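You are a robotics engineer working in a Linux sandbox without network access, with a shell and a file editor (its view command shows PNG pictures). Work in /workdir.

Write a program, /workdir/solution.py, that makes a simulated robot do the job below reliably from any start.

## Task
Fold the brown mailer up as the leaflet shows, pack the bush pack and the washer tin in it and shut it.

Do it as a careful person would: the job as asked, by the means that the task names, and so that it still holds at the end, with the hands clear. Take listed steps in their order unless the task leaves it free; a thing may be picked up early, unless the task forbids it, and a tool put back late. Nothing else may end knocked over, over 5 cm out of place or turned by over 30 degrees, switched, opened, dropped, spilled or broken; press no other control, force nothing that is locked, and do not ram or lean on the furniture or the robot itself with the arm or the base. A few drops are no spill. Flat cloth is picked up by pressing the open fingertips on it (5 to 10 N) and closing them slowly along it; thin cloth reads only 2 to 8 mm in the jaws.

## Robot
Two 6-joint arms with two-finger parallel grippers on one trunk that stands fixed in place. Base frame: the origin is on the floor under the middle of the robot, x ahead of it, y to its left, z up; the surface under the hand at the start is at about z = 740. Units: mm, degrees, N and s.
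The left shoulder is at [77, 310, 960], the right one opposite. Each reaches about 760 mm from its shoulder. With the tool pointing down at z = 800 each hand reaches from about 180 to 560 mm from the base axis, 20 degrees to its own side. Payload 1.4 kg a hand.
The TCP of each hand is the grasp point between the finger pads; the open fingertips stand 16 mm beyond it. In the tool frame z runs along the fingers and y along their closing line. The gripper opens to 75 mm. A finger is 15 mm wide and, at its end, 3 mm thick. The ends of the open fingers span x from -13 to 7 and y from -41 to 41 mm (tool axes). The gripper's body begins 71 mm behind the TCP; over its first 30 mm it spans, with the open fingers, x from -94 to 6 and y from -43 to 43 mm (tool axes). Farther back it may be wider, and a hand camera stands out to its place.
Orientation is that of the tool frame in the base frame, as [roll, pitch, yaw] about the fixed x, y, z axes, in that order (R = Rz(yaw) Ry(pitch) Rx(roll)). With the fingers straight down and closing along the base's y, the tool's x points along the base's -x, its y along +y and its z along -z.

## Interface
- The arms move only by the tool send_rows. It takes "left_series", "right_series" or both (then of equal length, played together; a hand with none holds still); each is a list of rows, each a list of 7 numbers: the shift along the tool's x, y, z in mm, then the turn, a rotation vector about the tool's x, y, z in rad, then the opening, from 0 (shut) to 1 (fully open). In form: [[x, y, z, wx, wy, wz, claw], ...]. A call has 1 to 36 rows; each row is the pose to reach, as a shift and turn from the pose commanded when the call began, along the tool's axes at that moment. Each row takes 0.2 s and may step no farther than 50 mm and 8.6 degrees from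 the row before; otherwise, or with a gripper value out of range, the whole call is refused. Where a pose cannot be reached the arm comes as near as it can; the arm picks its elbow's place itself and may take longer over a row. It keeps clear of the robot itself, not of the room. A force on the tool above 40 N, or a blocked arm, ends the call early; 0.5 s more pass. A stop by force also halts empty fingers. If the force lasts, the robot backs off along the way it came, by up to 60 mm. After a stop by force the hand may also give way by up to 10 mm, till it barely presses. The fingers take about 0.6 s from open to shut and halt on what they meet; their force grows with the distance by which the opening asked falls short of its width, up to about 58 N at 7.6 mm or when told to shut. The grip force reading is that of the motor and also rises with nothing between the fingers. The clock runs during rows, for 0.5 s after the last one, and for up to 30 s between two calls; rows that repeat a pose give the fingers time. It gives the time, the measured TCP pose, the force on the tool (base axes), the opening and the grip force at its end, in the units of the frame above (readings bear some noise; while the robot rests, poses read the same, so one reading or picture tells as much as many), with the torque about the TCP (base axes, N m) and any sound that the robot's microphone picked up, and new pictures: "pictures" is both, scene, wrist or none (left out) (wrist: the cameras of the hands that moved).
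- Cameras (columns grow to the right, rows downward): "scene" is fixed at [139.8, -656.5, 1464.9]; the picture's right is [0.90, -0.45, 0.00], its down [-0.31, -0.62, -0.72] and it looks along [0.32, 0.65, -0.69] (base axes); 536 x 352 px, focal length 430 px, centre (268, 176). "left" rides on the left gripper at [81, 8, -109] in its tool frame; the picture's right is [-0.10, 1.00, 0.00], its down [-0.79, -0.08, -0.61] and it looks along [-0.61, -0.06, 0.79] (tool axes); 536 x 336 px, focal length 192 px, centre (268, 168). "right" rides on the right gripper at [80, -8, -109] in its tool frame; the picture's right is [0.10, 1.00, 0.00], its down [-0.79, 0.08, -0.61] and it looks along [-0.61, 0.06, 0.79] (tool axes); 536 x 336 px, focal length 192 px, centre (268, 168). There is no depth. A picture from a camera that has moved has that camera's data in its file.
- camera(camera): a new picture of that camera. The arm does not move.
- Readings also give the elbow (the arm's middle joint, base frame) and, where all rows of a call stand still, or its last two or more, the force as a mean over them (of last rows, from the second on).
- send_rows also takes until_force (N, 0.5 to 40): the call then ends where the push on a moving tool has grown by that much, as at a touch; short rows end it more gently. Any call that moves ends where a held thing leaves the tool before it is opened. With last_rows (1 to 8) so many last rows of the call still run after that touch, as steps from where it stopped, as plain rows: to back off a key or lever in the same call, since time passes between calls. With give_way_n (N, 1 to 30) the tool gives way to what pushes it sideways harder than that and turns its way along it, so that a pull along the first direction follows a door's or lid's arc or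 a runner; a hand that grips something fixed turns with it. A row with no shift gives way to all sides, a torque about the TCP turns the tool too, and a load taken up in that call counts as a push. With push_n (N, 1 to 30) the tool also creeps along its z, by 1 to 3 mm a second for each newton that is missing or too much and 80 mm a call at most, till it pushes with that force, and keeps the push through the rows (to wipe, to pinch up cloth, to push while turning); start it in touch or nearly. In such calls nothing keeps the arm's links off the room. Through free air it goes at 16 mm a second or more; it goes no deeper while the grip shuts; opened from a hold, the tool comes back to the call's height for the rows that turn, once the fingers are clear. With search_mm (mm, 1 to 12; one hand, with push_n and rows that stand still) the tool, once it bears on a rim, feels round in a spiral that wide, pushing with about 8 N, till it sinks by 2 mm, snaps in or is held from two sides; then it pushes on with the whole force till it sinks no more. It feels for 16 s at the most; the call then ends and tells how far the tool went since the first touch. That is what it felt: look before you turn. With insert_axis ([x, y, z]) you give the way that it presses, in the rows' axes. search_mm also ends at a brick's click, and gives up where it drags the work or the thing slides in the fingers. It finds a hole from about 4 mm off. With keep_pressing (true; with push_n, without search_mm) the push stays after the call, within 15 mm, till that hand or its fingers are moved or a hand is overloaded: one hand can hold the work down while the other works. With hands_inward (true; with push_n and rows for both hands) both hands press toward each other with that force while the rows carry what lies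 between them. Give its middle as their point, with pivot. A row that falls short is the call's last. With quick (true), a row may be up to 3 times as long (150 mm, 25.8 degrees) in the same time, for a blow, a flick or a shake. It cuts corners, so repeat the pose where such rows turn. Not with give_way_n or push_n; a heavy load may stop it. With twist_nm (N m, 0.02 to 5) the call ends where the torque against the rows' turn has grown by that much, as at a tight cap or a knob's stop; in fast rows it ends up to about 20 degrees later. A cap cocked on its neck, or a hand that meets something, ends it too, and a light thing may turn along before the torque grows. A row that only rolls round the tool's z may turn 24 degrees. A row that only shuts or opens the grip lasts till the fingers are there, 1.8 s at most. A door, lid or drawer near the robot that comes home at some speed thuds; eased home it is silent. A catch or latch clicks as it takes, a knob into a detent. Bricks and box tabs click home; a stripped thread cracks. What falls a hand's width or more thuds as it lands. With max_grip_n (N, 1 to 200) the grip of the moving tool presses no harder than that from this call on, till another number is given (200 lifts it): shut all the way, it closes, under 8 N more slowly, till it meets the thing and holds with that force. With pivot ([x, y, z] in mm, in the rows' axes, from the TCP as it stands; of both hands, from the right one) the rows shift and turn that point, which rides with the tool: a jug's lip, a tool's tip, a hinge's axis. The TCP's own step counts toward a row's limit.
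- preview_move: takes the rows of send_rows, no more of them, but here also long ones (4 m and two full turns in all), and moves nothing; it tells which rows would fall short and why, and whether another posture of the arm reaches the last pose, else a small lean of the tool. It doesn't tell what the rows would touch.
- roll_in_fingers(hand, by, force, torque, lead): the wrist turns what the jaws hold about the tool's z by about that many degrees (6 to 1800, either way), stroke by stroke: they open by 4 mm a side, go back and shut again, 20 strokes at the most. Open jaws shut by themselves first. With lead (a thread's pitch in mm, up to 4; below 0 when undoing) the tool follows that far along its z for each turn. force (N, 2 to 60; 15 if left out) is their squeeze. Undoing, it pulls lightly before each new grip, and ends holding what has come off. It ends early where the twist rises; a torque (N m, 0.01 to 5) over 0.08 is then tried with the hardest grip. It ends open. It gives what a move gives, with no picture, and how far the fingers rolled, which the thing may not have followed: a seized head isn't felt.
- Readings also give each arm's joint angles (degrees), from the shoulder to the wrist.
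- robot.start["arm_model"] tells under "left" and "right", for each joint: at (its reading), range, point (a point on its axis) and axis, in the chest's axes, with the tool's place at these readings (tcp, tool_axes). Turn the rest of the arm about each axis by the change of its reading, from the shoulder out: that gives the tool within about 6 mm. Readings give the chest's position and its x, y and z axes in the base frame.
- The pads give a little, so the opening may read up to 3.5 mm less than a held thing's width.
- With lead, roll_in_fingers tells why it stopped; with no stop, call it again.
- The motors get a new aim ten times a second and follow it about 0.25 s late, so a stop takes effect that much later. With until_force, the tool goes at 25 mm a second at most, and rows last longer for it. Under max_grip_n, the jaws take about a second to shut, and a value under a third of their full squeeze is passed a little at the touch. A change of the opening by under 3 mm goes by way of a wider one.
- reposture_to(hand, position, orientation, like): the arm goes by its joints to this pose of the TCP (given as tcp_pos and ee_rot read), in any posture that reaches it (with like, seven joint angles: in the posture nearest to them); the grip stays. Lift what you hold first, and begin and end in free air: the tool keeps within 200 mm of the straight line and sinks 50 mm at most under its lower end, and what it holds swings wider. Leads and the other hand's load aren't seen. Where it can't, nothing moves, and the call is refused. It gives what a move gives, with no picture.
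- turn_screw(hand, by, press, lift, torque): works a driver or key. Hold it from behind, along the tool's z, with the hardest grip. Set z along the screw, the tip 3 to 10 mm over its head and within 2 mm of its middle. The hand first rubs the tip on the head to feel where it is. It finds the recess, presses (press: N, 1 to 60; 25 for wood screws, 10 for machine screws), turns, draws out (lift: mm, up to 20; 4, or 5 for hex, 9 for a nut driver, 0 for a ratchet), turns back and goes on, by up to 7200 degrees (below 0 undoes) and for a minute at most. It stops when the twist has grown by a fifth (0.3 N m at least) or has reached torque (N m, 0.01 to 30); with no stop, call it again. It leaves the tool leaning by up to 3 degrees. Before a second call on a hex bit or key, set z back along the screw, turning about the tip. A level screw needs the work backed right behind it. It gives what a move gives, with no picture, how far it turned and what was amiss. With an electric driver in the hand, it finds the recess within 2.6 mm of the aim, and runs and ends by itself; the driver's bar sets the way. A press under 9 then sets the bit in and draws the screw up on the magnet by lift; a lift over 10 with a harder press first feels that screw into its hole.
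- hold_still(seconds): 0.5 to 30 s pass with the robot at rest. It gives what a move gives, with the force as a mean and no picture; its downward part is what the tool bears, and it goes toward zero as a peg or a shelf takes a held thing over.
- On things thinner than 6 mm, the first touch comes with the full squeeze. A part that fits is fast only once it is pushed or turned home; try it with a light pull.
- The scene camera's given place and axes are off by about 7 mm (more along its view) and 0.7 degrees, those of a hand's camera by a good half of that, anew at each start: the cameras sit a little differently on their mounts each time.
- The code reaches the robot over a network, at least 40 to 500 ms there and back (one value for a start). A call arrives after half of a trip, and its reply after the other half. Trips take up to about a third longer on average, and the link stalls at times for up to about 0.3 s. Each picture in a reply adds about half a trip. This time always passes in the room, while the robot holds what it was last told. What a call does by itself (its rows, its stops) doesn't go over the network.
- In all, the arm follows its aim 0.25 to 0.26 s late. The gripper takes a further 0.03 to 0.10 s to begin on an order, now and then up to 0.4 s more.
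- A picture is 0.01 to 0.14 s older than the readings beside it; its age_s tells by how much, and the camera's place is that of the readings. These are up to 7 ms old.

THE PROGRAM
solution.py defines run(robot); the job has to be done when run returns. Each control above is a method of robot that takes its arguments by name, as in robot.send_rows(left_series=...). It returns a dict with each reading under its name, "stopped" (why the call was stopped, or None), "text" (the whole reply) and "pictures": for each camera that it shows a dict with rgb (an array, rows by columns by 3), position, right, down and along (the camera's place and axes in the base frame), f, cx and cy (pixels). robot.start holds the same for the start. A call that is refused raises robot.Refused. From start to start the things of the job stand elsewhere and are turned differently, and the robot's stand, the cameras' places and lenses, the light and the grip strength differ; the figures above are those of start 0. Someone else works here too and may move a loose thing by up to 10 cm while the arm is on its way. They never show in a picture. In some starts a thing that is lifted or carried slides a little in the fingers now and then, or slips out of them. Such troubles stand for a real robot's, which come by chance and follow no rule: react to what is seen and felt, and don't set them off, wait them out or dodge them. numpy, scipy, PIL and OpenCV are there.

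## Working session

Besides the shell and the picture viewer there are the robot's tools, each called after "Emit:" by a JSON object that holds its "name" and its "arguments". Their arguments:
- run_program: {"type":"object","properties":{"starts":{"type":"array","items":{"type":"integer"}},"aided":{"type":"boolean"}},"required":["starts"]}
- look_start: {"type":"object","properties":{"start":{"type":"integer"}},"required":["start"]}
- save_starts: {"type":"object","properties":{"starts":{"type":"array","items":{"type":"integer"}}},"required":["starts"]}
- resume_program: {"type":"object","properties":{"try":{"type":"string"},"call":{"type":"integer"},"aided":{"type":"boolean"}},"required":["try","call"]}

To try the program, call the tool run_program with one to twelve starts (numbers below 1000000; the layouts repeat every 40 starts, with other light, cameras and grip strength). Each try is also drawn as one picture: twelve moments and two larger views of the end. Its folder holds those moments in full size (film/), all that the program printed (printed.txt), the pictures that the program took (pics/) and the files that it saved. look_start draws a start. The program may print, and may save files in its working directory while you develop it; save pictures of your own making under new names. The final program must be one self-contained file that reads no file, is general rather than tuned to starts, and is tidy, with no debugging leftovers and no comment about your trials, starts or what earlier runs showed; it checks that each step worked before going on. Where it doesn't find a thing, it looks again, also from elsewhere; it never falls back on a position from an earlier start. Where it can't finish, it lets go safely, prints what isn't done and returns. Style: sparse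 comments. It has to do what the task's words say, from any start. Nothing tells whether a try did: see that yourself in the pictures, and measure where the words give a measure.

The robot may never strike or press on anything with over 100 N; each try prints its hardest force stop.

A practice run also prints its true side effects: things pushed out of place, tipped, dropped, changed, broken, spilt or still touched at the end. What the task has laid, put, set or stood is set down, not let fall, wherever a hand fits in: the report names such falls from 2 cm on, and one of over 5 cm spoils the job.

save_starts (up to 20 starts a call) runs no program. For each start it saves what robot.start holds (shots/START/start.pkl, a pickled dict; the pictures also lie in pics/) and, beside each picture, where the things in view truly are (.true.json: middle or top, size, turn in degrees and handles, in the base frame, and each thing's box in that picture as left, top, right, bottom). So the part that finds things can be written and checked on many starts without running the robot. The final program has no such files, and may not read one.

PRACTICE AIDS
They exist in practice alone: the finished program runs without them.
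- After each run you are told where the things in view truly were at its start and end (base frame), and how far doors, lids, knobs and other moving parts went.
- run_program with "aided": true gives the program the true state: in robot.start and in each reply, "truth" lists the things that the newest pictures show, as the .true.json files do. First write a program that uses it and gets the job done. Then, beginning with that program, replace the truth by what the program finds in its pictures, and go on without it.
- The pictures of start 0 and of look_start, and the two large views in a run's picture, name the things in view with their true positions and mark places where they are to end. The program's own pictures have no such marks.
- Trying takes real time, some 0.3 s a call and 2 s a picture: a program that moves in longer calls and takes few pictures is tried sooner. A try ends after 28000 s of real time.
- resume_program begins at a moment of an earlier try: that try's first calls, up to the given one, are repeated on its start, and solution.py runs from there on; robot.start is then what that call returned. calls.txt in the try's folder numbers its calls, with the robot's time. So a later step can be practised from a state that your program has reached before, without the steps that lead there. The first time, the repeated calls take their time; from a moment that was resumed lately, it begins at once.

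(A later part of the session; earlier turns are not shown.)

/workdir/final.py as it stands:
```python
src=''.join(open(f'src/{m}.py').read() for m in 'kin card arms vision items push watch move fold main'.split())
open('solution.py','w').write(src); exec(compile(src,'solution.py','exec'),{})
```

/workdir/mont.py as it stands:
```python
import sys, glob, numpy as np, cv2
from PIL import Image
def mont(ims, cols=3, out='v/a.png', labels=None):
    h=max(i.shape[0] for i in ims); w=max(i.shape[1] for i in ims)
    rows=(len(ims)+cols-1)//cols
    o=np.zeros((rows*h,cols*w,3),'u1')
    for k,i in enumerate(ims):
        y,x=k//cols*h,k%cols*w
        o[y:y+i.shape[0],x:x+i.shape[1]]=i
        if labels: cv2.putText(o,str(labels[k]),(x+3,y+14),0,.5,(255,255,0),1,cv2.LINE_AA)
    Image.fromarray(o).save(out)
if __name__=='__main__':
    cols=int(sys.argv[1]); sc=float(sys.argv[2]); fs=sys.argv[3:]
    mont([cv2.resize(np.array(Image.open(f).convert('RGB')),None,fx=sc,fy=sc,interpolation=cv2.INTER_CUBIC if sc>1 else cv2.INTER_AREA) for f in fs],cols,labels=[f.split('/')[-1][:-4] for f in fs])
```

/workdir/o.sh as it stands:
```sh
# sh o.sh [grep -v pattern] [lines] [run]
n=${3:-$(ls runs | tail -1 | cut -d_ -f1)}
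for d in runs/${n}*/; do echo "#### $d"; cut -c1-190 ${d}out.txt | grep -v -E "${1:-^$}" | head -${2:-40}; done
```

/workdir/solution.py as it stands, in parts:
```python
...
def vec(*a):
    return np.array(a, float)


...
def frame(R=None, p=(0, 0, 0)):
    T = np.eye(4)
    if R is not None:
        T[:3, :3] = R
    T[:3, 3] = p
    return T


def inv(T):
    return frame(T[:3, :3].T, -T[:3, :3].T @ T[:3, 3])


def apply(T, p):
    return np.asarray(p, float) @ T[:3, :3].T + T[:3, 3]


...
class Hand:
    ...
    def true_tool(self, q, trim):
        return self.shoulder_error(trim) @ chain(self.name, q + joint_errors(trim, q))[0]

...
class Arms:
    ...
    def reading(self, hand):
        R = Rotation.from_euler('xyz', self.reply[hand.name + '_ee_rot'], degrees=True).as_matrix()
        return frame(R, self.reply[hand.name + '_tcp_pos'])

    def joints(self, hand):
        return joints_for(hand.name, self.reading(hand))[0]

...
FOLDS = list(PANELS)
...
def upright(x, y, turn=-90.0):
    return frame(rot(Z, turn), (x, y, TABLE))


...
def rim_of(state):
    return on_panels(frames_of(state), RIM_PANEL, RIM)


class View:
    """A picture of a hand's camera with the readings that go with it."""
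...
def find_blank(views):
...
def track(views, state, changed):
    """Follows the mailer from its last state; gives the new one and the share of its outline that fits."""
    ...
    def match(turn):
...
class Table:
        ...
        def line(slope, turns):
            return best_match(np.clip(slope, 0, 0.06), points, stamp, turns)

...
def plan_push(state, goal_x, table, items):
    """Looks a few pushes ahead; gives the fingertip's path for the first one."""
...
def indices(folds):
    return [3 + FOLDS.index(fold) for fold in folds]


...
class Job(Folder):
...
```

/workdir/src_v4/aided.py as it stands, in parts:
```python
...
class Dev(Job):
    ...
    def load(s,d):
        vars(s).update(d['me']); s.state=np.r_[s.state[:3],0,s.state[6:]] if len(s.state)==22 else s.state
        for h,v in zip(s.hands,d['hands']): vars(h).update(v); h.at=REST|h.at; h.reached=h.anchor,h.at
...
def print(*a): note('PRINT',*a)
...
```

```bash
cd /workdir && sh o.sh '^$' 200 | tail -42; python3 - <<'E'
import glob,json,numpy as np
d='runs/071_start231'
T={int(l.split()[0]):l.split()[1] for l in open(d+'/calls.txt') if l[0].isdigit()}
for j in sorted(glob.glob(d+'/pics/*.json')):
    n=int(j.split('/')[-1][:3])
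    if n<290: continue
    c=json.load(open(j)); p=np.round(c['position'])
    if abs(p[2]-1081)>15: print(j.split('/')[-1],T.get(n),p)
E
```

```text
106 look 0.99 (286.3 125.2 0.1 y-141.8 t0)  | err [0,0,0]
111 look 0.99 (286.4 125.1 0.1 y-141.7 t0)  | err [1,-2,0]
119 look 0.99 (307.2 64.1 0.1 y-157.8 t0)  | err [-1,0,0]
124 look 0.99 (307.3 64.0 0.2 y-157.8 t0)  | err [0,-1,0]
132 look 0.99 (323.1 79.8 0.1 y-136.4 t0)  | err [-1,-1,0]
137 look 0.97 (323.1 79.9 0.3 y-136.4 t0)  | err [-3,-2,0]
145 look 0.98 (257.2 26.3 0.1 y-116.9 t0)  | err [0,0,1]
150 look 0.80 (257.4 26.2 0.3 y-116.8 t0)  | err [-1,2,1]
158 look 0.99 (286.2 82.7 0.2 y-105.7 t0)  | err [0,0,1]
163 look 1.00 (286.4 82.7 0.4 y-105.6 t0)  | err [-2,-1,0]
171 look 0.98 (312.7 -11.1 0.3 y-103.4 t0)  | err [-1,1,0]
176 look 0.98 (312.6 -11.2 0.3 y-103.4 t0)  | err [-1,1,1]
184 look 1.00 (328.3 -2.0 0.3 y-92.0 t0)  | err [-1,2,0]
-- see the blank from close by
272 calib 0.96  | err [333,0,-92]
== raise_walls() @ 273 t 459
-- lift the back wall
276 look 0.99 (328.3 -2.0 0.3 y-92.0 t0)  | err [-3,6,0]
280 look 0.94 (328.2 -2.1 0.3 y-92.0 t0)  | err [-2,6,0]
291 look 0.96 (328.0 -3.6 0.3 y-91.8 t0)  | err [-4,5,1] B=10
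-- raise the back wall
295 look 0.92 (328.0 -3.5 0.2 y-91.8 t0) B10 | err [-4,5,0]
306 look 0.99 (331.2 -1.8 0.1 y-89.3 t0)  | err [-3,4,0] B=50
-- lift the front wall
310 look 0.93 (331.2 -1.9 0.2 y-89.3 t0) B50 | err [-3,4,0]
317 look 0.93 (375.2 1.8 0.2 y-89.7 t0)  | err [-2,6,0]
321 look 0.96 (375.3 1.6 0.1 y-89.8 t0) B47 | err [-3,4,1]
332 look 0.97 (375.3 2.2 0.2 y-89.1 t0)  | err [-3,5,0] F=7
336 look 0.96 (375.2 2.1 0.2 y-89.1 t0) F10 | err [-2,4,1]
  ! 339 stopped in row 1 (right hand): the force on the tool passed its limit at 40 N (the readings are from after the stop); the commande
PRINT While trying to lift the front wall: stopped in row 1 (right hand): the force on the tool passed its limit at 40 N (the readings are from after the stop); the commanded pose is now the
  ! 340 stopped in row 3 (right hand): the force on the tool passed its limit at 40 N (the readings are from after the stop); the commande
345 look 0.97 (392.5 -1.2 0.1 y-88.4 t0)  | err [-2,5,0] F=5
349 look 0.94 (392.6 -1.3 0.2 y-88.3 t0) B43 | err [-2,5,0]
360 look 0.95 (388.9 -0.9 0.1 y-87.3 t0)  | err [-3,6,0] F=22
-- stand the back wall up
364 look 0.94 (389.1 -0.7 -0.0 y-87.1 t0) F25 | err [-2,6,0]
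377 look 0.93 (388.2 -1.0 0.3 y-87.4 t0) lbe-16 | err [-3,7,0] B=89 rbe=-8 lbe=-8
-- stand the front wall up
381 look 0.94 (388.2 -0.8 0.2 y-87.3 t0) B89 | err [-1,6,0] rbe=-8 lbe=-8
393 look 0.94 (394.4 -1.8 0.3 y-85.8 t0) rfe-8 lfe-8 | err [-2,6,0] F=87 rbe=-8 lbe=-8
== end @ 394 t 777
293_right.json 509.9 [ 315. -145.  937.]
296_right.json 514.1 [270. -98. 888.]
299_right.json 527.5 [ 331. -128.  965.]
302_right.json 539.2 [ 317. -188.  850.]
305_right.json 542.6 [ 332. -263.  828.]
309_right.json 549.5 [ 410. -230.  871.]
312_right.json 556.7 [ 372. -328.  898.]
320_right.json 572.8 [ 419. -190.  915.]
337_left.json 616.4 [290. 193. 882.]
353_right.json 672.0 [ 324. -252.  918.]
365_right.json 717.3 [ 298. -179.  908.]
381_left.json 745.3 [361. 315. 920.]
400_left.json 803.8 [360. 314. 918.]
418_left.json 837.6 [363. 201. 907.]
432_right.json 861.4 [ 426. -178.  906.]
444_left.json 909.2 [378. 315. 918.]
461_right.json None [ 414. -200.  907.]
475_left.json None [395. 203. 912.]
487_left.json None [364. 319. 918.]
```

```bash
cd /workdir && ls runs/071_start231/pics/*.png | awk -F/ '{n=substr($4,1,3)+0; if(n>=345) printf "%s ", $4}'; echo; sed -n '300,447p' runs/071_start231/calls.txt | awk '{printf "%s:%s:%s ", $1,$2,substr($4,1,3)}'
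```

```text
349_left.png 350_right.png 353_right.png 354_left.png 361_left.png 362_right.png 365_right.png 366_left.png 377_left.png 378_right.png 381_left.png 382_right.png 396_left.png 397_right.png 400_left.png 401_right.png 413_left.png 414_right.png 418_left.png 419_right.png 426_left.png 428_right.png 432_right.png 433_left.png 440_left.png 441_right.png 444_left.png 445_right.png 456_left.png 457_right.png 461_right.png 462_left.png 470_left.png 471_right.png 475_left.png 476_right.png 483_left.png 484_right.png 487_left.png 488_right.png 499_left.png 500_right.png 
300:532.5:sen 301:533.9:rep 302:539.2:sen 303:540.5:rep 304:541.9:hol 305:542.6:cam 306:543.2:cam 307:547.6:sen 308:549.1:hol 309:549.5:cam 310:550.2:cam 311:552.7:sen 312:556.7:sen 313:562.2:sen 314:563.4:rep 315:564.9:hol 316:565.3:cam 317:566.0:cam 318:570.8:sen 319:572.2:hol 320:572.8:cam 321:573.5:cam 322:576.2:sen 323:577.6:sen 324:584.5:sen 325:588.8:sen 326:595.8:hol 327:597.7:sen 328:602.4:sen 329:603.7:rep 330:605.2:hol 331:605.7:cam 332:606.6:cam 333:610.9:sen 334:612.3:hol 335:612.8:cam 336:613.5:cam 337:616.4:sen 338:617.8:sen 339:625.9:sen 340:628.8:hol 341:630.1:sen 342:649.1:hol 343:654.5:sen 344:655.8:rep 345:661.0:sen 346:662.3:rep 347:663.8:hol 348:664.3:cam 349:665.1:cam 350:669.3:sen 351:670.8:hol 352:671.3:cam 353:672.0:cam 354:674.9:sen 355:676.2:sen 356:684.4:sen 357:685.9:sen 358:701.8:hol 359:706.9:sen 360:708.2:rep 361:713.5:sen 362:714.7:rep 363:716.2:hol 364:716.6:cam 365:717.3:cam 366:720.0:rep 367:721.7:sen 368:723.1:hol 369:723.6:cam 370:724.4:cam 371:726.3:sen 372:731.4:sen 373:733.6:sen 374:735.8:sen 375:737.2:rep 376:738.7:hol 377:739.1:cam 378:739.8:cam 379:742.2:rep 380:743.8:sen 381:745.3:hol 382:745.9:cam 383:746.6:cam 384:748.5:sen 385:754.6:sen 386:756.9:sen 387:759.3:sen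 388:760.8:rep 389:762.2:hol 390:762.7:cam 391:763.4:cam 392:767.6:sen 393:769.1:hol 394:769.6:cam 395:770.3:cam 396:773.2:sen 397:774.5:sen 398:782.7:sen 399:798.7:hol 400:803.8:sen 401:805.0:rep 402:810.3:sen 403:811.5:rep 404:813.0:hol 405:813.5:cam 406:814.2:cam 407:817.2:rep 408:818.9:sen 409:820.4:hol 410:820.9:cam 411:821.7:cam 412:823.6:sen 413:829.9:sen 414:832.0:sen 415:834.2:sen 416:835.6:rep 417:837.1:hol 418:837.6:cam 419:838.4:cam 420:840.5:rep 421:842.3:sen 422:843.8:hol 423:844.3:cam 424:845.0:cam 425:847.0:sen 426:852.6:sen 427:855.0:sen 428:857.3:sen 429:858.8:rep 430:860.3:hol 431:860.7:cam 432:861.4:cam 433:865.3:sen 434:866.8:hol 435:867.2:cam 436:867.9:cam 437:870.8:sen 438:872.2:sen 439:880.4:sen 440:896.4:hol 441:901.5:sen 442:902.8:rep 443:907.9:sen 444:909.2:rep 445:910.7:hol 446:911.1:cam 447:911.9:cam 
```

```bash
cd /workdir && P=runs/071_start231/pics; python3 mont.py 3 0.8 $P/349_left.png $P/361_left.png $P/377_left.png $P/396_left.png $P/400_left.png $P/413_left.png $P/414_right.png $P/418_left.png $P/426_left.png; python3 -c "
import json,glob
for j in sorted(glob.glob('$P/*.json')):
    n=int(j.split('/')[-1][:3]); c=json.load(open(j))
    if 60<n<360 and abs(c['position'][2]-1081)>15: print(j.split('/')[-1][:5],[round(x) for x in c['position']],end='; ')"
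```

```text
063_l [283, 293, 906]; 067_l [281, 291, 862]; 075_l [373, 291, 913]; 085_l [360, 258, 929]; 102_r [446, -245, 918]; 118_l [394, 16, 884]; 135_l [317, 313, 926]; 150_l [316, 316, 927]; 165_l [257, -87, 908]; 181_l [226, 331, 932]; 195_r [394, -114, 884]; 210_l [272, 334, 932]; 223_l [237, 266, 858]; 226_l [235, 161, 866]; 229_l [302, 164, 940]; 233_l [341, 155, 948]; 236_l [234, 86, 892]; 239_l [246, 60, 973]; 242_l [423, 172, 933]; 246_l [316, 136, 933]; 249_l [270, 90, 885]; 252_l [332, 118, 966]; 255_l [321, 180, 852]; 258_l [337, 254, 830]; 262_l [414, 219, 876]; 265_l [379, 319, 898]; 270_r [231, -268, 858]; 273_r [231, -164, 866]; 277_r [302, -168, 940]; 280_r [340, -160, 948]; 283_r [234, -89, 890]; 286_r [248, -64, 973]; 289_r [422, -181, 936]; 293_r [315, -145, 937]; 296_r [270, -98, 888]; 299_r [331, -128, 965]; 302_r [317, -188, 850]; 305_r [332, -263, 828]; 309_r [410, -230, 871]; 312_r [372, -328, 898]; 320_r [419, -190, 915]; 337_l [290, 193, 882]; 353_r [324, -252, 918]; 
```

View /workdir/v/a.png

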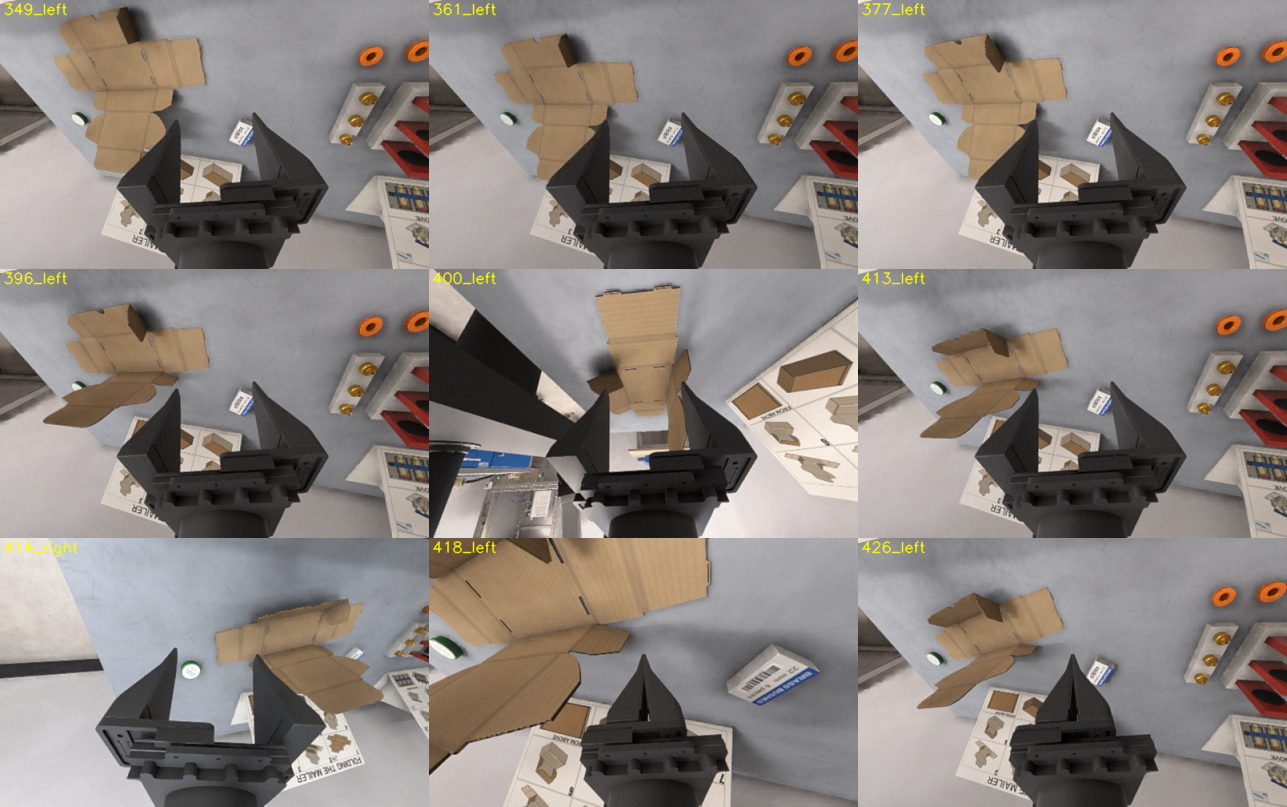

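```bash
cd /workdir && P=runs/071_start231/pics; ls $P/*_left.png | awk -F/ '{n=substr($4,1,3)+0; if(n>=95 && n<=224) printf "%s ", $4}'; python3 mont.py 4 0.6 $(ls $P/*_left.png | awk -F/ '{n=substr($4,1,3)+0; if(n>=108 && n<=221) print}' | head -16)
```

```text
096_left.png 103_left.png 113_left.png 118_left.png 129_left.png 135_left.png 144_left.png 150_left.png 159_left.png 165_left.png 175_left.png 181_left.png 190_left.png 196_left.png 204_left.png 210_left.png 219_left.png 223_left.png 
```

View /workdir/v/a.png

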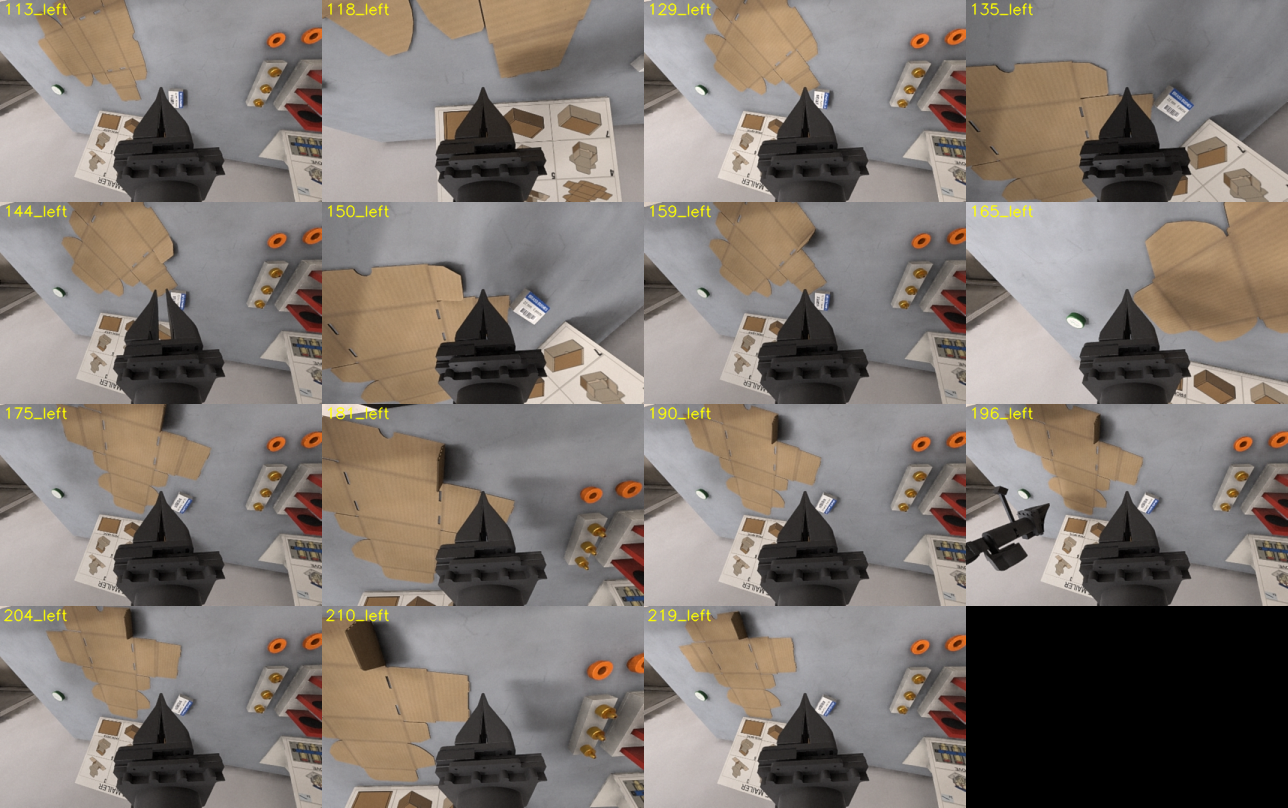

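```bash
cd /workdir && cat src/vision.py src/card.py; sed -n 1,20p lg.py; sed -n '124,142p' runs/071_start231/calls.txt | tr '\n' ';'
```

```text
TABLE = 740.0
FOLDS = list(PANELS)
# The two fingers' outlines as the left camera sees them, from their inner faces.
FINGER_RIMS = (
    vec((-43.5, -24, -61.7), (5.6, -24.4, -61.5), (7.6, -22.5, -55), (7.4, -5.6, -14.4), (7.1, -1.1, 11),
        (16.6, -1.1, 18.8), (15.4, -0.8, 23.3), (-9.7, 0.6, 12.8), (-48.6, -1.1, -35.3)),
    vec((5.8, -33.9, -70.8), (4.9, -34.9, -64.6), (6.9, -31.9, -64.2), (5.3, -10.9, -63.1), (-30.1, 0.9, -14.5),
        (-6, 0.4, 15.4), (2.6, 0.6, 16.4), (7.2, 2.2, 11), (7.4, 7, -14.6), (7.6, 21.4, -49.4), (4.4, 24.5, -51.9),
        (3.4, 25.1, -69), (-51, 26.3, -68)))


def solve(residual, x, centre, sigma, scale, rounds=2):
    """Robust least squares; sigma is each value's spread about centre, and 0 holds it fixed."""
    free, x = np.flatnonzero(sigma), np.array(x, float)
    for _ in range(rounds):
        r = residual(x)
        J = np.array([(residual(x + 0.01 * e) - r) / 0.01 for e in np.eye(len(x))[free]]).T
        step, pull = np.zeros(len(free)), 1 / sigma[free] ** 2
        for _ in range(6):
            weighted = J.T / (scale ** 2 + (r + J @ step) ** 2) / 4
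            step = np.linalg.solve(weighted @ J + np.diag(pull), pull * (centre - x)[free] - weighted @ r)
        x[free] += step
    return x


def dotted(corners, step):
    """Points along a polyline and its direction at each."""
    points, ways = [], []
    for a, b in zip(corners, corners[1:]):
        n = max(1, int(np.linalg.norm(b - a) / step))
        points += [a + (b - a) * (k + 0.5) / n for k in range(n)]
        ways += [unit(b - a)] * n
    return np.array(points), np.array(ways)


def block(xs, ys, zs):
    return vec(*[(x, y, z) for x in xs for y in ys for z in zs])


def gripper_solids(gap):
    finger = np.vstack([block((-88, 7), (0, 26), (-71, -55)), block((-8, 7), (0, 3), (16,))]) + Y * gap / 2
    return [finger, finger * (1, -1, 1), block((-94, 7), (-48, 48), (-93, -62)), block((-74, 0), (-36, 36), (-200, -93))]


CAMERA_SOLID = block((0, 106), (-16, 16), (-140, -95))


def part_ahead(eye, solid):
    """Corners of that part of a convex solid which lies before the camera."""
    depth = apply(eye, solid)[:, 2] - 5
    cuts = [a + (b - a) * p / (p - q) for (a, p), (b, q) in product(zip(solid, depth), repeat=2) if p > 0 >= q]
    return vec(*solid[depth > 0], *cuts)


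def sample(image, uv):
    uv = uv.astype(np.float32)
    return cv2.remap(image, uv[..., 0], uv[..., 1], cv2.INTER_LINEAR, borderValue=(np.nan,) * 3)


def falling_edges(image, uv, normal, reach, span=1.5):
    """Where the image falls most steeply along each normal, and by how much."""
    along, k = np.arange(-reach - span - 0.5, reach + span + 0.6, 0.5), int(4 * span)
    profile = sample(image, uv[:, None] + normal[:, None] * along[:, None])
    fall, along = np.nan_to_num(profile[:, :-k] - profile[:, k:]), along[:-k] + span
    best = 1 + (fall * (1 - 0.3 * (along / reach) ** 2))[:, 1:-1].argmax(1)
    a, b, c = (fall[np.arange(len(uv)), best + i] for i in (-1, 0, 1))
    shift = along[best] + 0.5 * np.clip(0.5 * (c - a) / np.maximum(2 * b - a - c, 1e-6), -1, 1)
    return uv + normal * shift[:, None], b * (a > 0) * (c > 0)


OUTLINES = [vec(*[(x, y, 0) for x, y in panel[3]]) for panel in PANELS.values()]
RIMS = [dotted(np.vstack([outline, outline[:1]]), 5) for outline in OUTLINES]
RIM, RIM_WAY = (np.vstack(part) for part in zip(*RIMS))
RIM_PANEL = np.concatenate([[i] * len(points) for i, (points, _) in enumerate(RIMS)])


def upright(x, y, turn=-90.0):
    return frame(rot(Z, turn), (x, y, TABLE))


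def frames_of(state):
    """The mailer's state is x, y, turn and then the angles of its folds."""
    return np.array(list(panel_frames(upright(*state[:3]), dict(zip(FOLDS, state[3:]))).values()))


def on_panels(frames, panel, points):
    return np.einsum('nij,nj->ni', frames[panel, :3, :3], points) + frames[panel, :3, 3]


def rim_of(state):
    return on_panels(frames_of(state), RIM_PANEL, RIM)


class View:
    """A picture of a hand's camera with the readings that go with it."""

    def __init__(self, arms, hand):
        picture = arms.picture(hand)
        self.hand, self.joints, self.gap = hand, arms.joints(hand), arms.opening(hand)
        self.f, self.centre = picture['f'], vec(picture['cx'], picture['cy']) - 0.5
        self.rgb = np.asarray(picture['rgb'], np.float32)
        if hand.mount is None:
            R = Rotation.from_matrix(np.transpose([picture[k] for k in ('right', 'down', 'along')])).as_matrix()
            hand.mount = inv(arms.reading(hand)) @ frame(R, picture['position'])
        other = arms.other(hand)
        T, _, points = chain(other.name, arms.joints(other) + other.trim[:6])
        cube = block(*[(-50, 50)] * 3)
        solids = [apply(T, s) for s in gripper_solids(arms.opening(other)) + [CAMERA_SOLID]]
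        solids += [np.vstack([a + cube, b + cube]) for a, b in zip(points[2:4], points[3:5])]
        solids += [apply(hand.true_tool(self.joints, hand.trim), s) for s in gripper_solids(self.gap)]
        eye, hidden = self.eye(), np.zeros(self.rgb.shape[:2], np.uint8)
        for solid in filter(len, (part_ahead(eye, solid) for solid in solids)):
            cv2.fillConvexPoly(hidden, cv2.convexHull(self.project(eye, solid).astype(np.int32)), 1)
        self.light = np.log(cv2.GaussianBlur(self.rgb, (0, 0), 0.7) + 8)
        self.light[cv2.dilate(hidden, np.ones((11, 11))) > 0] = np.nan
        self.tint = self.light[..., 0] - self.light[..., 2]

    def brown(self):
        return np.nan_to_num(np.clip((self.tint - self.hand.table_tint - 0.27) / 0.12, -1, 1))

    def eye(self, trim=None):
        trim = self.hand.trim if trim is None else trim
        return inv(self.hand.true_tool(self.joints, trim) @ frame(p=trim[23:26]) @ self.hand.mount)

    def project(self, eye, points):
        p = apply(eye, points)
        return p[..., :2] / np.maximum(p[..., 2:], 5) * self.f + self.centre

    def normals(self, eye, points, ways):
        uv = self.project(eye, points)
        along = self.project(eye, points + ways) - uv
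        return uv, along[:, ::-1] * (1, -1) / (np.linalg.norm(along, axis=1, keepdims=True) + 1e-9)

    def unrolled(self, image, points):
        return sample(image, self.project(self.eye(), points))

    def silhouette(self, eye, frames):
        mask = np.zeros(self.tint.shape, np.uint8)
        for T, outline in zip(frames, OUTLINES):
            cv2.fillPoly(mask, [(16 * self.project(eye @ T, outline + Z * THICK / 2)).astype(np.int32)], 1, shift=4)
        return mask

    def card_edges(self, eye, frames, reach):
        """Points of the model's outline, each with the edge that the picture shows there."""
        points = on_panels(frames, RIM_PANEL, RIM)
        uv, normal = self.normals(eye, points, on_panels(frames, RIM_PANEL, RIM + RIM_WAY) - points)

        def outward(shift):
            return ((self.project(eye, on_panels(frames, RIM_PANEL, RIM + shift)) - uv) * normal).sum(1, keepdims=True)

        normal *= np.sign(outward(np.cross(RIM_WAY, Z)))
        rim = RIM + THICK * Z * (outward(Z) > 0)
        uv = self.project(eye, on_panels(frames, RIM_PANEL, rim))
        mask = self.silhouette(eye, frames).astype(np.float32)
        outer = sample(mask, uv[:, None] + normal[:, None] * vec(2, 3.5, 5)[:, None]).sum(1) < 0.3
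        outer &= (apply(eye, points)[:, 2] > 40) & np.isfinite(sample(self.tint, uv[None])[0])
        found, fall = falling_edges(self.tint, uv, normal, reach)
        use = outer & (fall > 0.13)
        return RIM_PANEL[use], rim[use], found[use], normal[use], outer.sum()


def fit_mount(views):
    """Places the camera on its gripper by the outline of the open fingers."""
    view, hand = views[0], views[0].hand
    dark = -np.sqrt(np.mean([v.rgb.max(2) for v in views], 0))
    rims = [dotted((rim + side * Y * view.gap / 2) * (1, -hand.s, 1), 3) for side, rim in zip((-1, 1), FINGER_RIMS)]
    points, ways = (np.vstack(part) for part in zip(*rims))

    def eye(x):
        return inv(hand.mount @ frame(expm(np.radians(x[:3])), x[3:]))

    x = np.zeros(6)
    for reach in (22, 14, 8, 4, 3):
        uv, normal = view.normals(eye(x), points, -hand.s * ways)
        found, fall = falling_edges(dark, uv, normal, reach, 1)
        x = solve(lambda x: ((view.project(eye(x), points) - found) * normal).sum(1)[fall > 0.8],
                  x, 0, vec(0.25, 0.25, 0.25, 3, 3, 5), reach / 8)
    hand.mount = inv(eye(x))


def grid(xs, ys, z=0.0):
    x, y = np.meshgrid(xs, ys, indexing='ij')
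    return np.stack([x, y, np.full(x.shape, TABLE + z)], -1)


def learn_table_tint(views):
    middle = grid(np.arange(330, 560, 5), np.arange(-350, 350, 5))
    tints = np.concatenate([view.unrolled(view.tint, middle).ravel() for view in views])
    views[0].hand.table_tint = float(np.median(tints[tints < np.nanpercentile(tints, 10) + 0.15]))


def best_match(evidence, points, stamp, turns):
    """Score, place and turn at which stamp(turn) fits the evidence best."""
    best = (-np.inf,)
    for turn in turns:
        weights = stamp(turn).astype(np.float32)
        score = cv2.filter2D(evidence, -1, weights / abs(weights).sum(), borderType=cv2.BORDER_CONSTANT)
        best = max(best, (score.max(), *points.reshape(-1, 3)[score.argmax(), :2], turn))
    return best


def find_blank(views):
    def stamp(turn):
        mask = np.zeros((111, 111), np.uint8)
        for outline in OUTLINES:
            cv2.fillPoly(mask, [np.round(outline @ rot(Z, turn).T / 6 + 55)[:, 1::-1].astype(np.int32)], 1)
        return 2.0 * mask - cv2.dilate(mask, np.ones((13, 13)))

    points = grid(np.arange(60, 850, 6), np.arange(-700, 700, 6))
    evidence = sum(np.nan_to_num(view.unrolled(view.brown(), points)) for view in views)
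    return np.r_[best_match(np.tanh(evidence / 3), points, stamp, range(-270, 90, 4))[1:], np.zeros(len(FOLDS))]


def fit_mailer(views, state, spread, trim_spread, reaches):
    """Fits the model's outline to the views; gives its state, both hands' trims and the share that fits."""
    hands, n = list(dict.fromkeys(view.hand for view in views)), len(state)
    x, centre = np.concatenate([state] + [hand.trim for hand in hands]), np.r_[state, np.tile(USUAL_TRIM, len(hands))]

    def trim(x, hand):
        return x[n:].reshape(len(hands), -1)[hands.index(hand)]

    def residual(x):
        frames, parts = frames_of(x[:n]), []
        for view, (panel, rim, found, normal, _) in zip(views, edges):
            t = trim(x, view.hand)
            parts.append(((view.project(view.eye(t), on_panels(frames, panel, rim)) - found) * normal).sum(1) + t[26])
        return np.concatenate(parts)

    for reach in reaches:
        edges = [view.card_edges(view.eye(trim(x, view.hand)), frames_of(x[:n]), reach) for view in views]
        x = solve(residual, x, centre, np.concatenate([spread] + [trim_spread] * len(hands)), reach / 6, 1)
    share = (abs(residual(x)) < 1.5).sum() / max(sum(edge[4] for edge in edges), 40)
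    return x[:n], {hand: trim(x, hand) for hand in hands}, share


def track(views, state, changed):
    """Follows the mailer from its last state; gives the new one and the share of its outline that fits."""
    seen = [(view, view.eye(), view.brown()) for view in views]
    spread = np.r_[10, 10, 4, 0.1, np.clip(abs(state[4:]), 1, 4)]
    spread[changed] = 10

    def agreement(state):
        frames = frames_of(state)
        return sum(brown[view.silhouette(eye, frames) > 0].sum() for view, eye, brown in seen)

    def refined(state):
        state = state.copy()
        for i in changed:
            least, trust = (-40, 0.5) if FOLDS[i - 3].endswith('ear') else (0, 3)
            state[i] = max(range(least, 126, 5), key=lambda deg: agreement(
                np.r_[state[:i], deg, state[i + 1:]]) - trust * abs(deg - state[i]))
        return fit_mailer(views, state, spread, 0 * TRIM_SPREAD, (12, 8, 5, 3, 3))[::2]

    def placed(turn):
        frames = frames_of(np.r_[state[:2], turn, state[3:]])
        shifts = grid(*[np.arange(-132, 133, 8)] * 2, -TABLE).reshape(-1, 1, 3)
        points = on_panels(frames, RIM_PANEL[::4], (RIM + 4 * np.cross(Z, RIM_WAY))[::4]) + shifts
        score = sum(np.nansum(view.unrolled(brown, points), 1) for view, _, brown in seen)
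        return score.max(), *(state[:2] + shifts[score.argmax(), 0, :2]), turn

    result = refined(state)
    if result[1] < 0.65:
        place = max(map(placed, state[2] + np.arange(-45, 46, 5)))[1:]
        result = max(result, refined(np.r_[place, state[3:]]), key=lambda result: result[1])
    return result


THICK = 2.8


def both_halves(*half):
    return list(half) + [(-x, y) for x, y in half[::-1] if x]


def die_cut():
    """Name: (parent, hinge point, way out from the hinge, outline), all in the flat blank."""
    ear = [(84.8, 57.2), (130, 57.2), (134, 61), (134, 101), (109.2, 115.1), (84.8, 116.6)]
    panels = {
        'base': (None, (0, 54), -Y, both_halves((88.2, -54), (88.2, 54))),
        'front wall': ('base', (0, -54), -Y, both_halves(
            (0, -107.6), (6, -109.3), (9.6, -113.4), (10.8, -118.5), (84.8, -118.5), (84.8, -54))),
        'back wall': (None, (0, 54), Y, both_halves((84.8, 54), (84.8, 118.8), (76.7, 118.8))),
        'lid': ('back wall', (0, 118.8), Y, both_halves((76.7, 118.8), (76.7, 223.5))),
        'tuck flap': ('lid', (0, 223.5), Y, both_halves(
            (72, 223.5), (71.7, 267), (68, 275), (63, 279.5), (56, 281.8))),
    }
    for side, s in (('right ', 1), ('left ', -1)):
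        for name, parent, outline in (
                ('front ear', 'front wall', [(x, -y) for x, y in ear[::-1]]),
                ('back ear', 'back wall', ear),
                ('outer wall', 'base', [(88.2, -55.4), (153.2, -55.4), (153.2, 55.4), (88.2, 55.4)]),
                ('wall top', side + 'outer wall', [(153.2, -52), (160.1, -52), (160.1, 52), (153.2, 52)]),
                ('inner wall', side + 'wall top', [
                    (160.1, -51.4), (222.6, -48.3), (222.6, -39), (225.8, -37), (225.8, -19), (222.6, -17),
                    (222.6, 17), (225.8, 19), (225.8, 37), (222.6, 39), (222.6, 48.3), (160.1, 51.4)]),
                ('lid wing', 'lid', [(76.7, 122), (82, 122.5), (96.5, 127.8), (111.5, 139.2), (125.2, 155.5),
                                     (132.3, 166.3), (132.3, 197.2), (76.7, 216.6)])):
            panels[side + name] = (parent, (s * outline[0][0], 0), s * X, [(s * x, y) for x, y in outline][::s])
    return panels


PANELS = die_cut()


def panel_frames(pose, angles):
    """The blank rocks on its back crease, so the base and the back wall have their angles to the table."""
    frames = {}
    for name, (parent, hinge, way, _) in PANELS.items():
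        frames[name] = frames.get(parent, pose) @ about((*hinge, THICK / 2), (way[1], -way[0], 0), angles[name])
    return frames
import glob,pickle,sys,numpy as np,cv2
from mont import mont
def rundir(r=None):
    if r is None: return sorted(glob.glob('runs/*/'))[-1]
    a,_,b=str(r).partition('s'); return glob.glob('runs/%03d_start%s/'%(int(a),b or '*'))[0]
def load(r=None):
    R=rundir(r); L=pickle.load(open(R+'log.pkl','rb'))
    for c in ('left','right','scene'):
        fs=sorted(glob.glob(R+f'pics/*_{c}.png'),key=lambda f:int(f.split('/')[-1].split('_')[0])); ps=[l['pictures'][c] for l in L if c in l['pictures']]
        for f,p in zip(fs[::-1],ps[::-1]): p['file']=f
    for a,b in zip(L,L[1:]):
        if b['call']=='camera': b.update({k:v for k,v in a.items() if k not in b and k not in('look','truth')})
    return L
def rgb(p): return cv2.imread(p['file'])[...,::-1].copy()
if __name__=='__main__':
    c,s,*ns=sys.argv[1:]; L=None; ims=[]; lab=[]
    for n in ns:
        if ':' in n or L is None:
            r,_,n=n.rpartition(':'); L={l['n']:l for l in load(r or None)}
        cam=n.lstrip('0123456789')
124 214.6 s camera;125 216.6 s send_rows;126 223.4 s send_rows;127 226.6 s send_rows;128 229.5 s send_rows;129 231.1 s reposture_to;130 232.6 s hold_still;131 233.1 s camera;132 233.8 s camera;133 236.6 s reposture_to;134 237.7 s send_rows;135 239.2 s hold_still;136 239.7 s camera;137 240.4 s camera;138 242.3 s send_rows;139 250.5 s send_rows;140 252.8 s send_rows;141 254.4 s send_rows;142 256.4 s send_rows;
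```

```bash
cd /workdir && python3 final.py && cat > rp.py <<'E'
import pickle,json,numpy as np,cv2
from solution import *
np.set_printoptions(precision=1,suppress=True,linewidth=200)
D='runs/072_start231/'; P='runs/071_start231/pics/'
L=pickle.load(open(D+'log.pkl','rb')); S=pickle.load(open(D+'snaps.pkl','rb')); d=pickle.loads(S[min(n for n in S if n>70)])
class R:
    start=L[0]
    def camera(s,camera): return dict(pictures={camera:s.p[camera]})
r=R(); j=Job(r); vars(j).update(d['me'])
M={}
def cf(p): return frame(Rotation.from_matrix(np.transpose([p[k] for k in('right','down','along')])).as_matrix(),p['position'])
for h,v in zip(j.hands,d['hands']):
    M[h.name]=inv(j.arms.reading(h))@cf(L[0]['pictures'][h.name]); vars(h).update(v)
def views(n,gaps=(0,0)):
    import glob
    r.p={}; rep={}
    for h,g in zip(j.hands,gaps):
        f=[f for k in range(n-1,n+3) for f in glob.glob(P+'%03d_%s.json'%(k,h.name))][0]
        p=json.load(open(f)); p['rgb']=cv2.imread(f[:-4]+'png')[...,::-1]; r.p[h.name]=p
        T=cf(p)@inv(M[h.name]); rep.update({h.name+'_tcp_pos':T[:3,3],h.name+'_ee_rot':Rotation.from_matrix(T[:3,:3]).as_euler('xyz',degrees=True),h.name+'_opening':g})
    j.arms.reply=rep
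    return [View(j.arms,h) for h in j.hands]
for n in (129,135,144,150,159):
    v=views(n)
    if n==129: st=find_blank(v)
    st,sh=track(v,st,indices(['left front ear'])); T=j.left.true_tool(j.arms.joints(j.left),j.left.trim); Tb=inv(upright(*st[:3]))@T
    print(n,st[:3],st[indices(['left front ear','front wall'])],round(sh,2),'tip',apply(Tb,(0,0,16)),'axes',Tb[:3,:3].T.round(2).tolist())
    if n in (129,144):
        s0=np.r_[st[:3],0*st[3:]]; path=plan_push(s0,j.bench[0,3],j.table,[505+304j,494-298j]); print(apply(inv(upright(*st[:3])),np.c_[path,0*path[:,0]])[:,:2].round().tolist(),path[[0,-1]])
print(vars(j.table).keys(),j.table.near,j.table.far)
E
python3 rp.py; P=runs/071_start231/pics; python3 mont.py 2 1.2 $P/135_left.png $P/150_left.png
```

```text
129 [ 288.9  123.7 -146.2] [0.3 1.3] 0.99 tip [-134.7 -122.3  218.7] axes [[0.83, -0.55, 0.0], [-0.54, -0.81, -0.25], [0.14, 0.21, -0.97]]
[[137.0, 127.0], [117.0, 149.0], [112.0, 154.0], [107.0, 160.0], [100.0, 166.0], [92.0, 174.0], [81.0, 183.0], [67.0, 193.0], [50.0, 204.0]] [[245.2 -58.2]
 [360.8 -73.8]]
135 [ 288.4  125.  -146.2] [0.1 0.5] 0.99 tip [-160.2  -82.6   54.6] axes [[0.11, -0.98, 0.14], [-0.97, -0.08, 0.23], [-0.21, -0.16, -0.96]]
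144 [ 288.2  125.5 -145.6] [20.3  0.8] 0.98 tip [-136.2 -119.6  219.1] axes [[0.82, -0.57, -0.0], [-0.55, -0.79, -0.26], [0.14, 0.21, -0.97]]
[[137.0, 127.0], [117.0, 149.0], [112.0, 154.0], [107.0, 160.0], [100.0, 166.0], [92.0, 174.0], [81.0, 183.0], [67.0, 193.0]] [[246.3 -56.8]
 [342.  -71.9]]
150 [ 287.7  126.7 -145.6] [19.2  0.1] 0.97 tip [-160.5  -82.7   55. ] axes [[0.1, -0.98, 0.14], [-0.97, -0.07, 0.22], [-0.21, -0.16, -0.96]]
159 [ 282.9  134.1 -142.6] [80.7  0.5] 0.99 tip [-141.1 -101.9  218.2] axes [[0.79, -0.62, 0.0], [-0.59, -0.76, -0.26], [0.16, 0.2, -0.97]]
dict_keys(['bare', 'far', 'near', 'right', 'left']) 208.64760612879218 628.6476061287922
```

View /workdir/v/a.png

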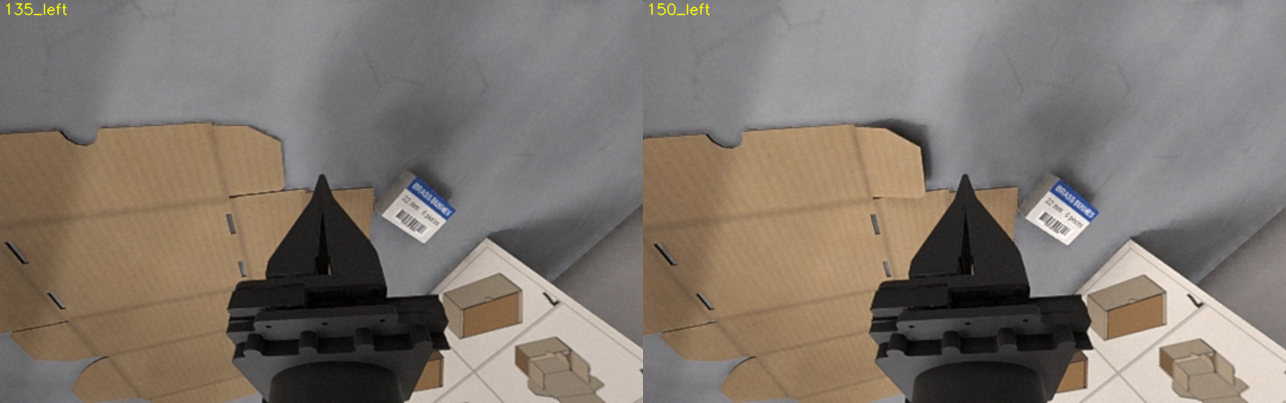

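```bash
cd /workdir && cat > mx.py <<'E'
import glob,re,numpy as np
from solution import *
rows=[]
for f in sorted(glob.glob('runs/*/out.txt')):
    prev=None
    for l in open(f):
        m=re.match(r'(\d+) look [\d.]+ \(([-\d.]+) ([-\d.]+) [-\d.]+ y([-\d.]+) t',l)
        if '== raise' in l: break
        if m:
            s=np.r_[[float(x) for x in m.groups()[1:]],np.zeros(len(FOLDS))]; r=rim_of(s); k=r[:,0].argmin()
            if prev is None or abs(s-prev).max()>1: rows.append((round(r[k,0]),round(r[k,1]),f[5:-8],m.group(1)))
            prev=s
for r in sorted(rows)[:25]: print(r)
print(len(rows))
E
python3 mx.py; cat >> rp.py <<'E'
from mont import mont
ims=[]
for n in ('400_left','381_left','305_right','353_right'):
    p=json.load(open(P+n+'.json')); im=cv2.resize(cv2.imread(P+n+'.png')[...,::-1],None,fx=1.2,fy=1.2); im=(255*(im/255)**.5).astype('u1')
    E=inv(cf(p))
    for x,c in ((50,(255,0,0)),(75,(0,255,0)),(100,(0,128,255))):
      for y in (-75,75):
        q=apply(E,vec((x,y,600),(x,y,840))); uv=(q[:,:2]/q[:,2:]*p['f']+(268,168))*1.2
        cv2.line(im,*[tuple(map(int,u)) for u in uv],c,1)
    ims.append(im)
mont(ims,2)
E
python3 rp.py >/dev/null
```

```text
(-56, 139, '059_start64', '50')
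(74, -115, '045_start1', '120')
(76, -117, '045_start1', '131')
(76, -116, '045_start1', '109')
(78, -118, '045_start1', '98')
(81, -137, '045_start1', '76')
(83, -182, '049_start1', '73')
(83, -121, '045_start1', '87')
(83, 27, '072_start231', '106')
(85, -198, '045_start1', '60')
(85, 17, '059_start50', '77')
(85, 20, '072_start231', '119')
(93, 65, '072_start231', '92')
(94, -62, '068_start170', '77')
(95, -75, '066_start121', '63')
(96, -236, '062_start81', '49')
(96, -236, '066_start121', '49')
(97, -235, '045_start1', '51')
(97, -235, '049_start1', '52')
(97, -79, '062_start81', '63')
(102, -66, '049_start1', '86')
(105, -22, '072_start231', '145')
(106, -8, '059_start50', '90')
(108, -228, '049_start1', '60')
(114, -74, '049_start1', '99')
279
```

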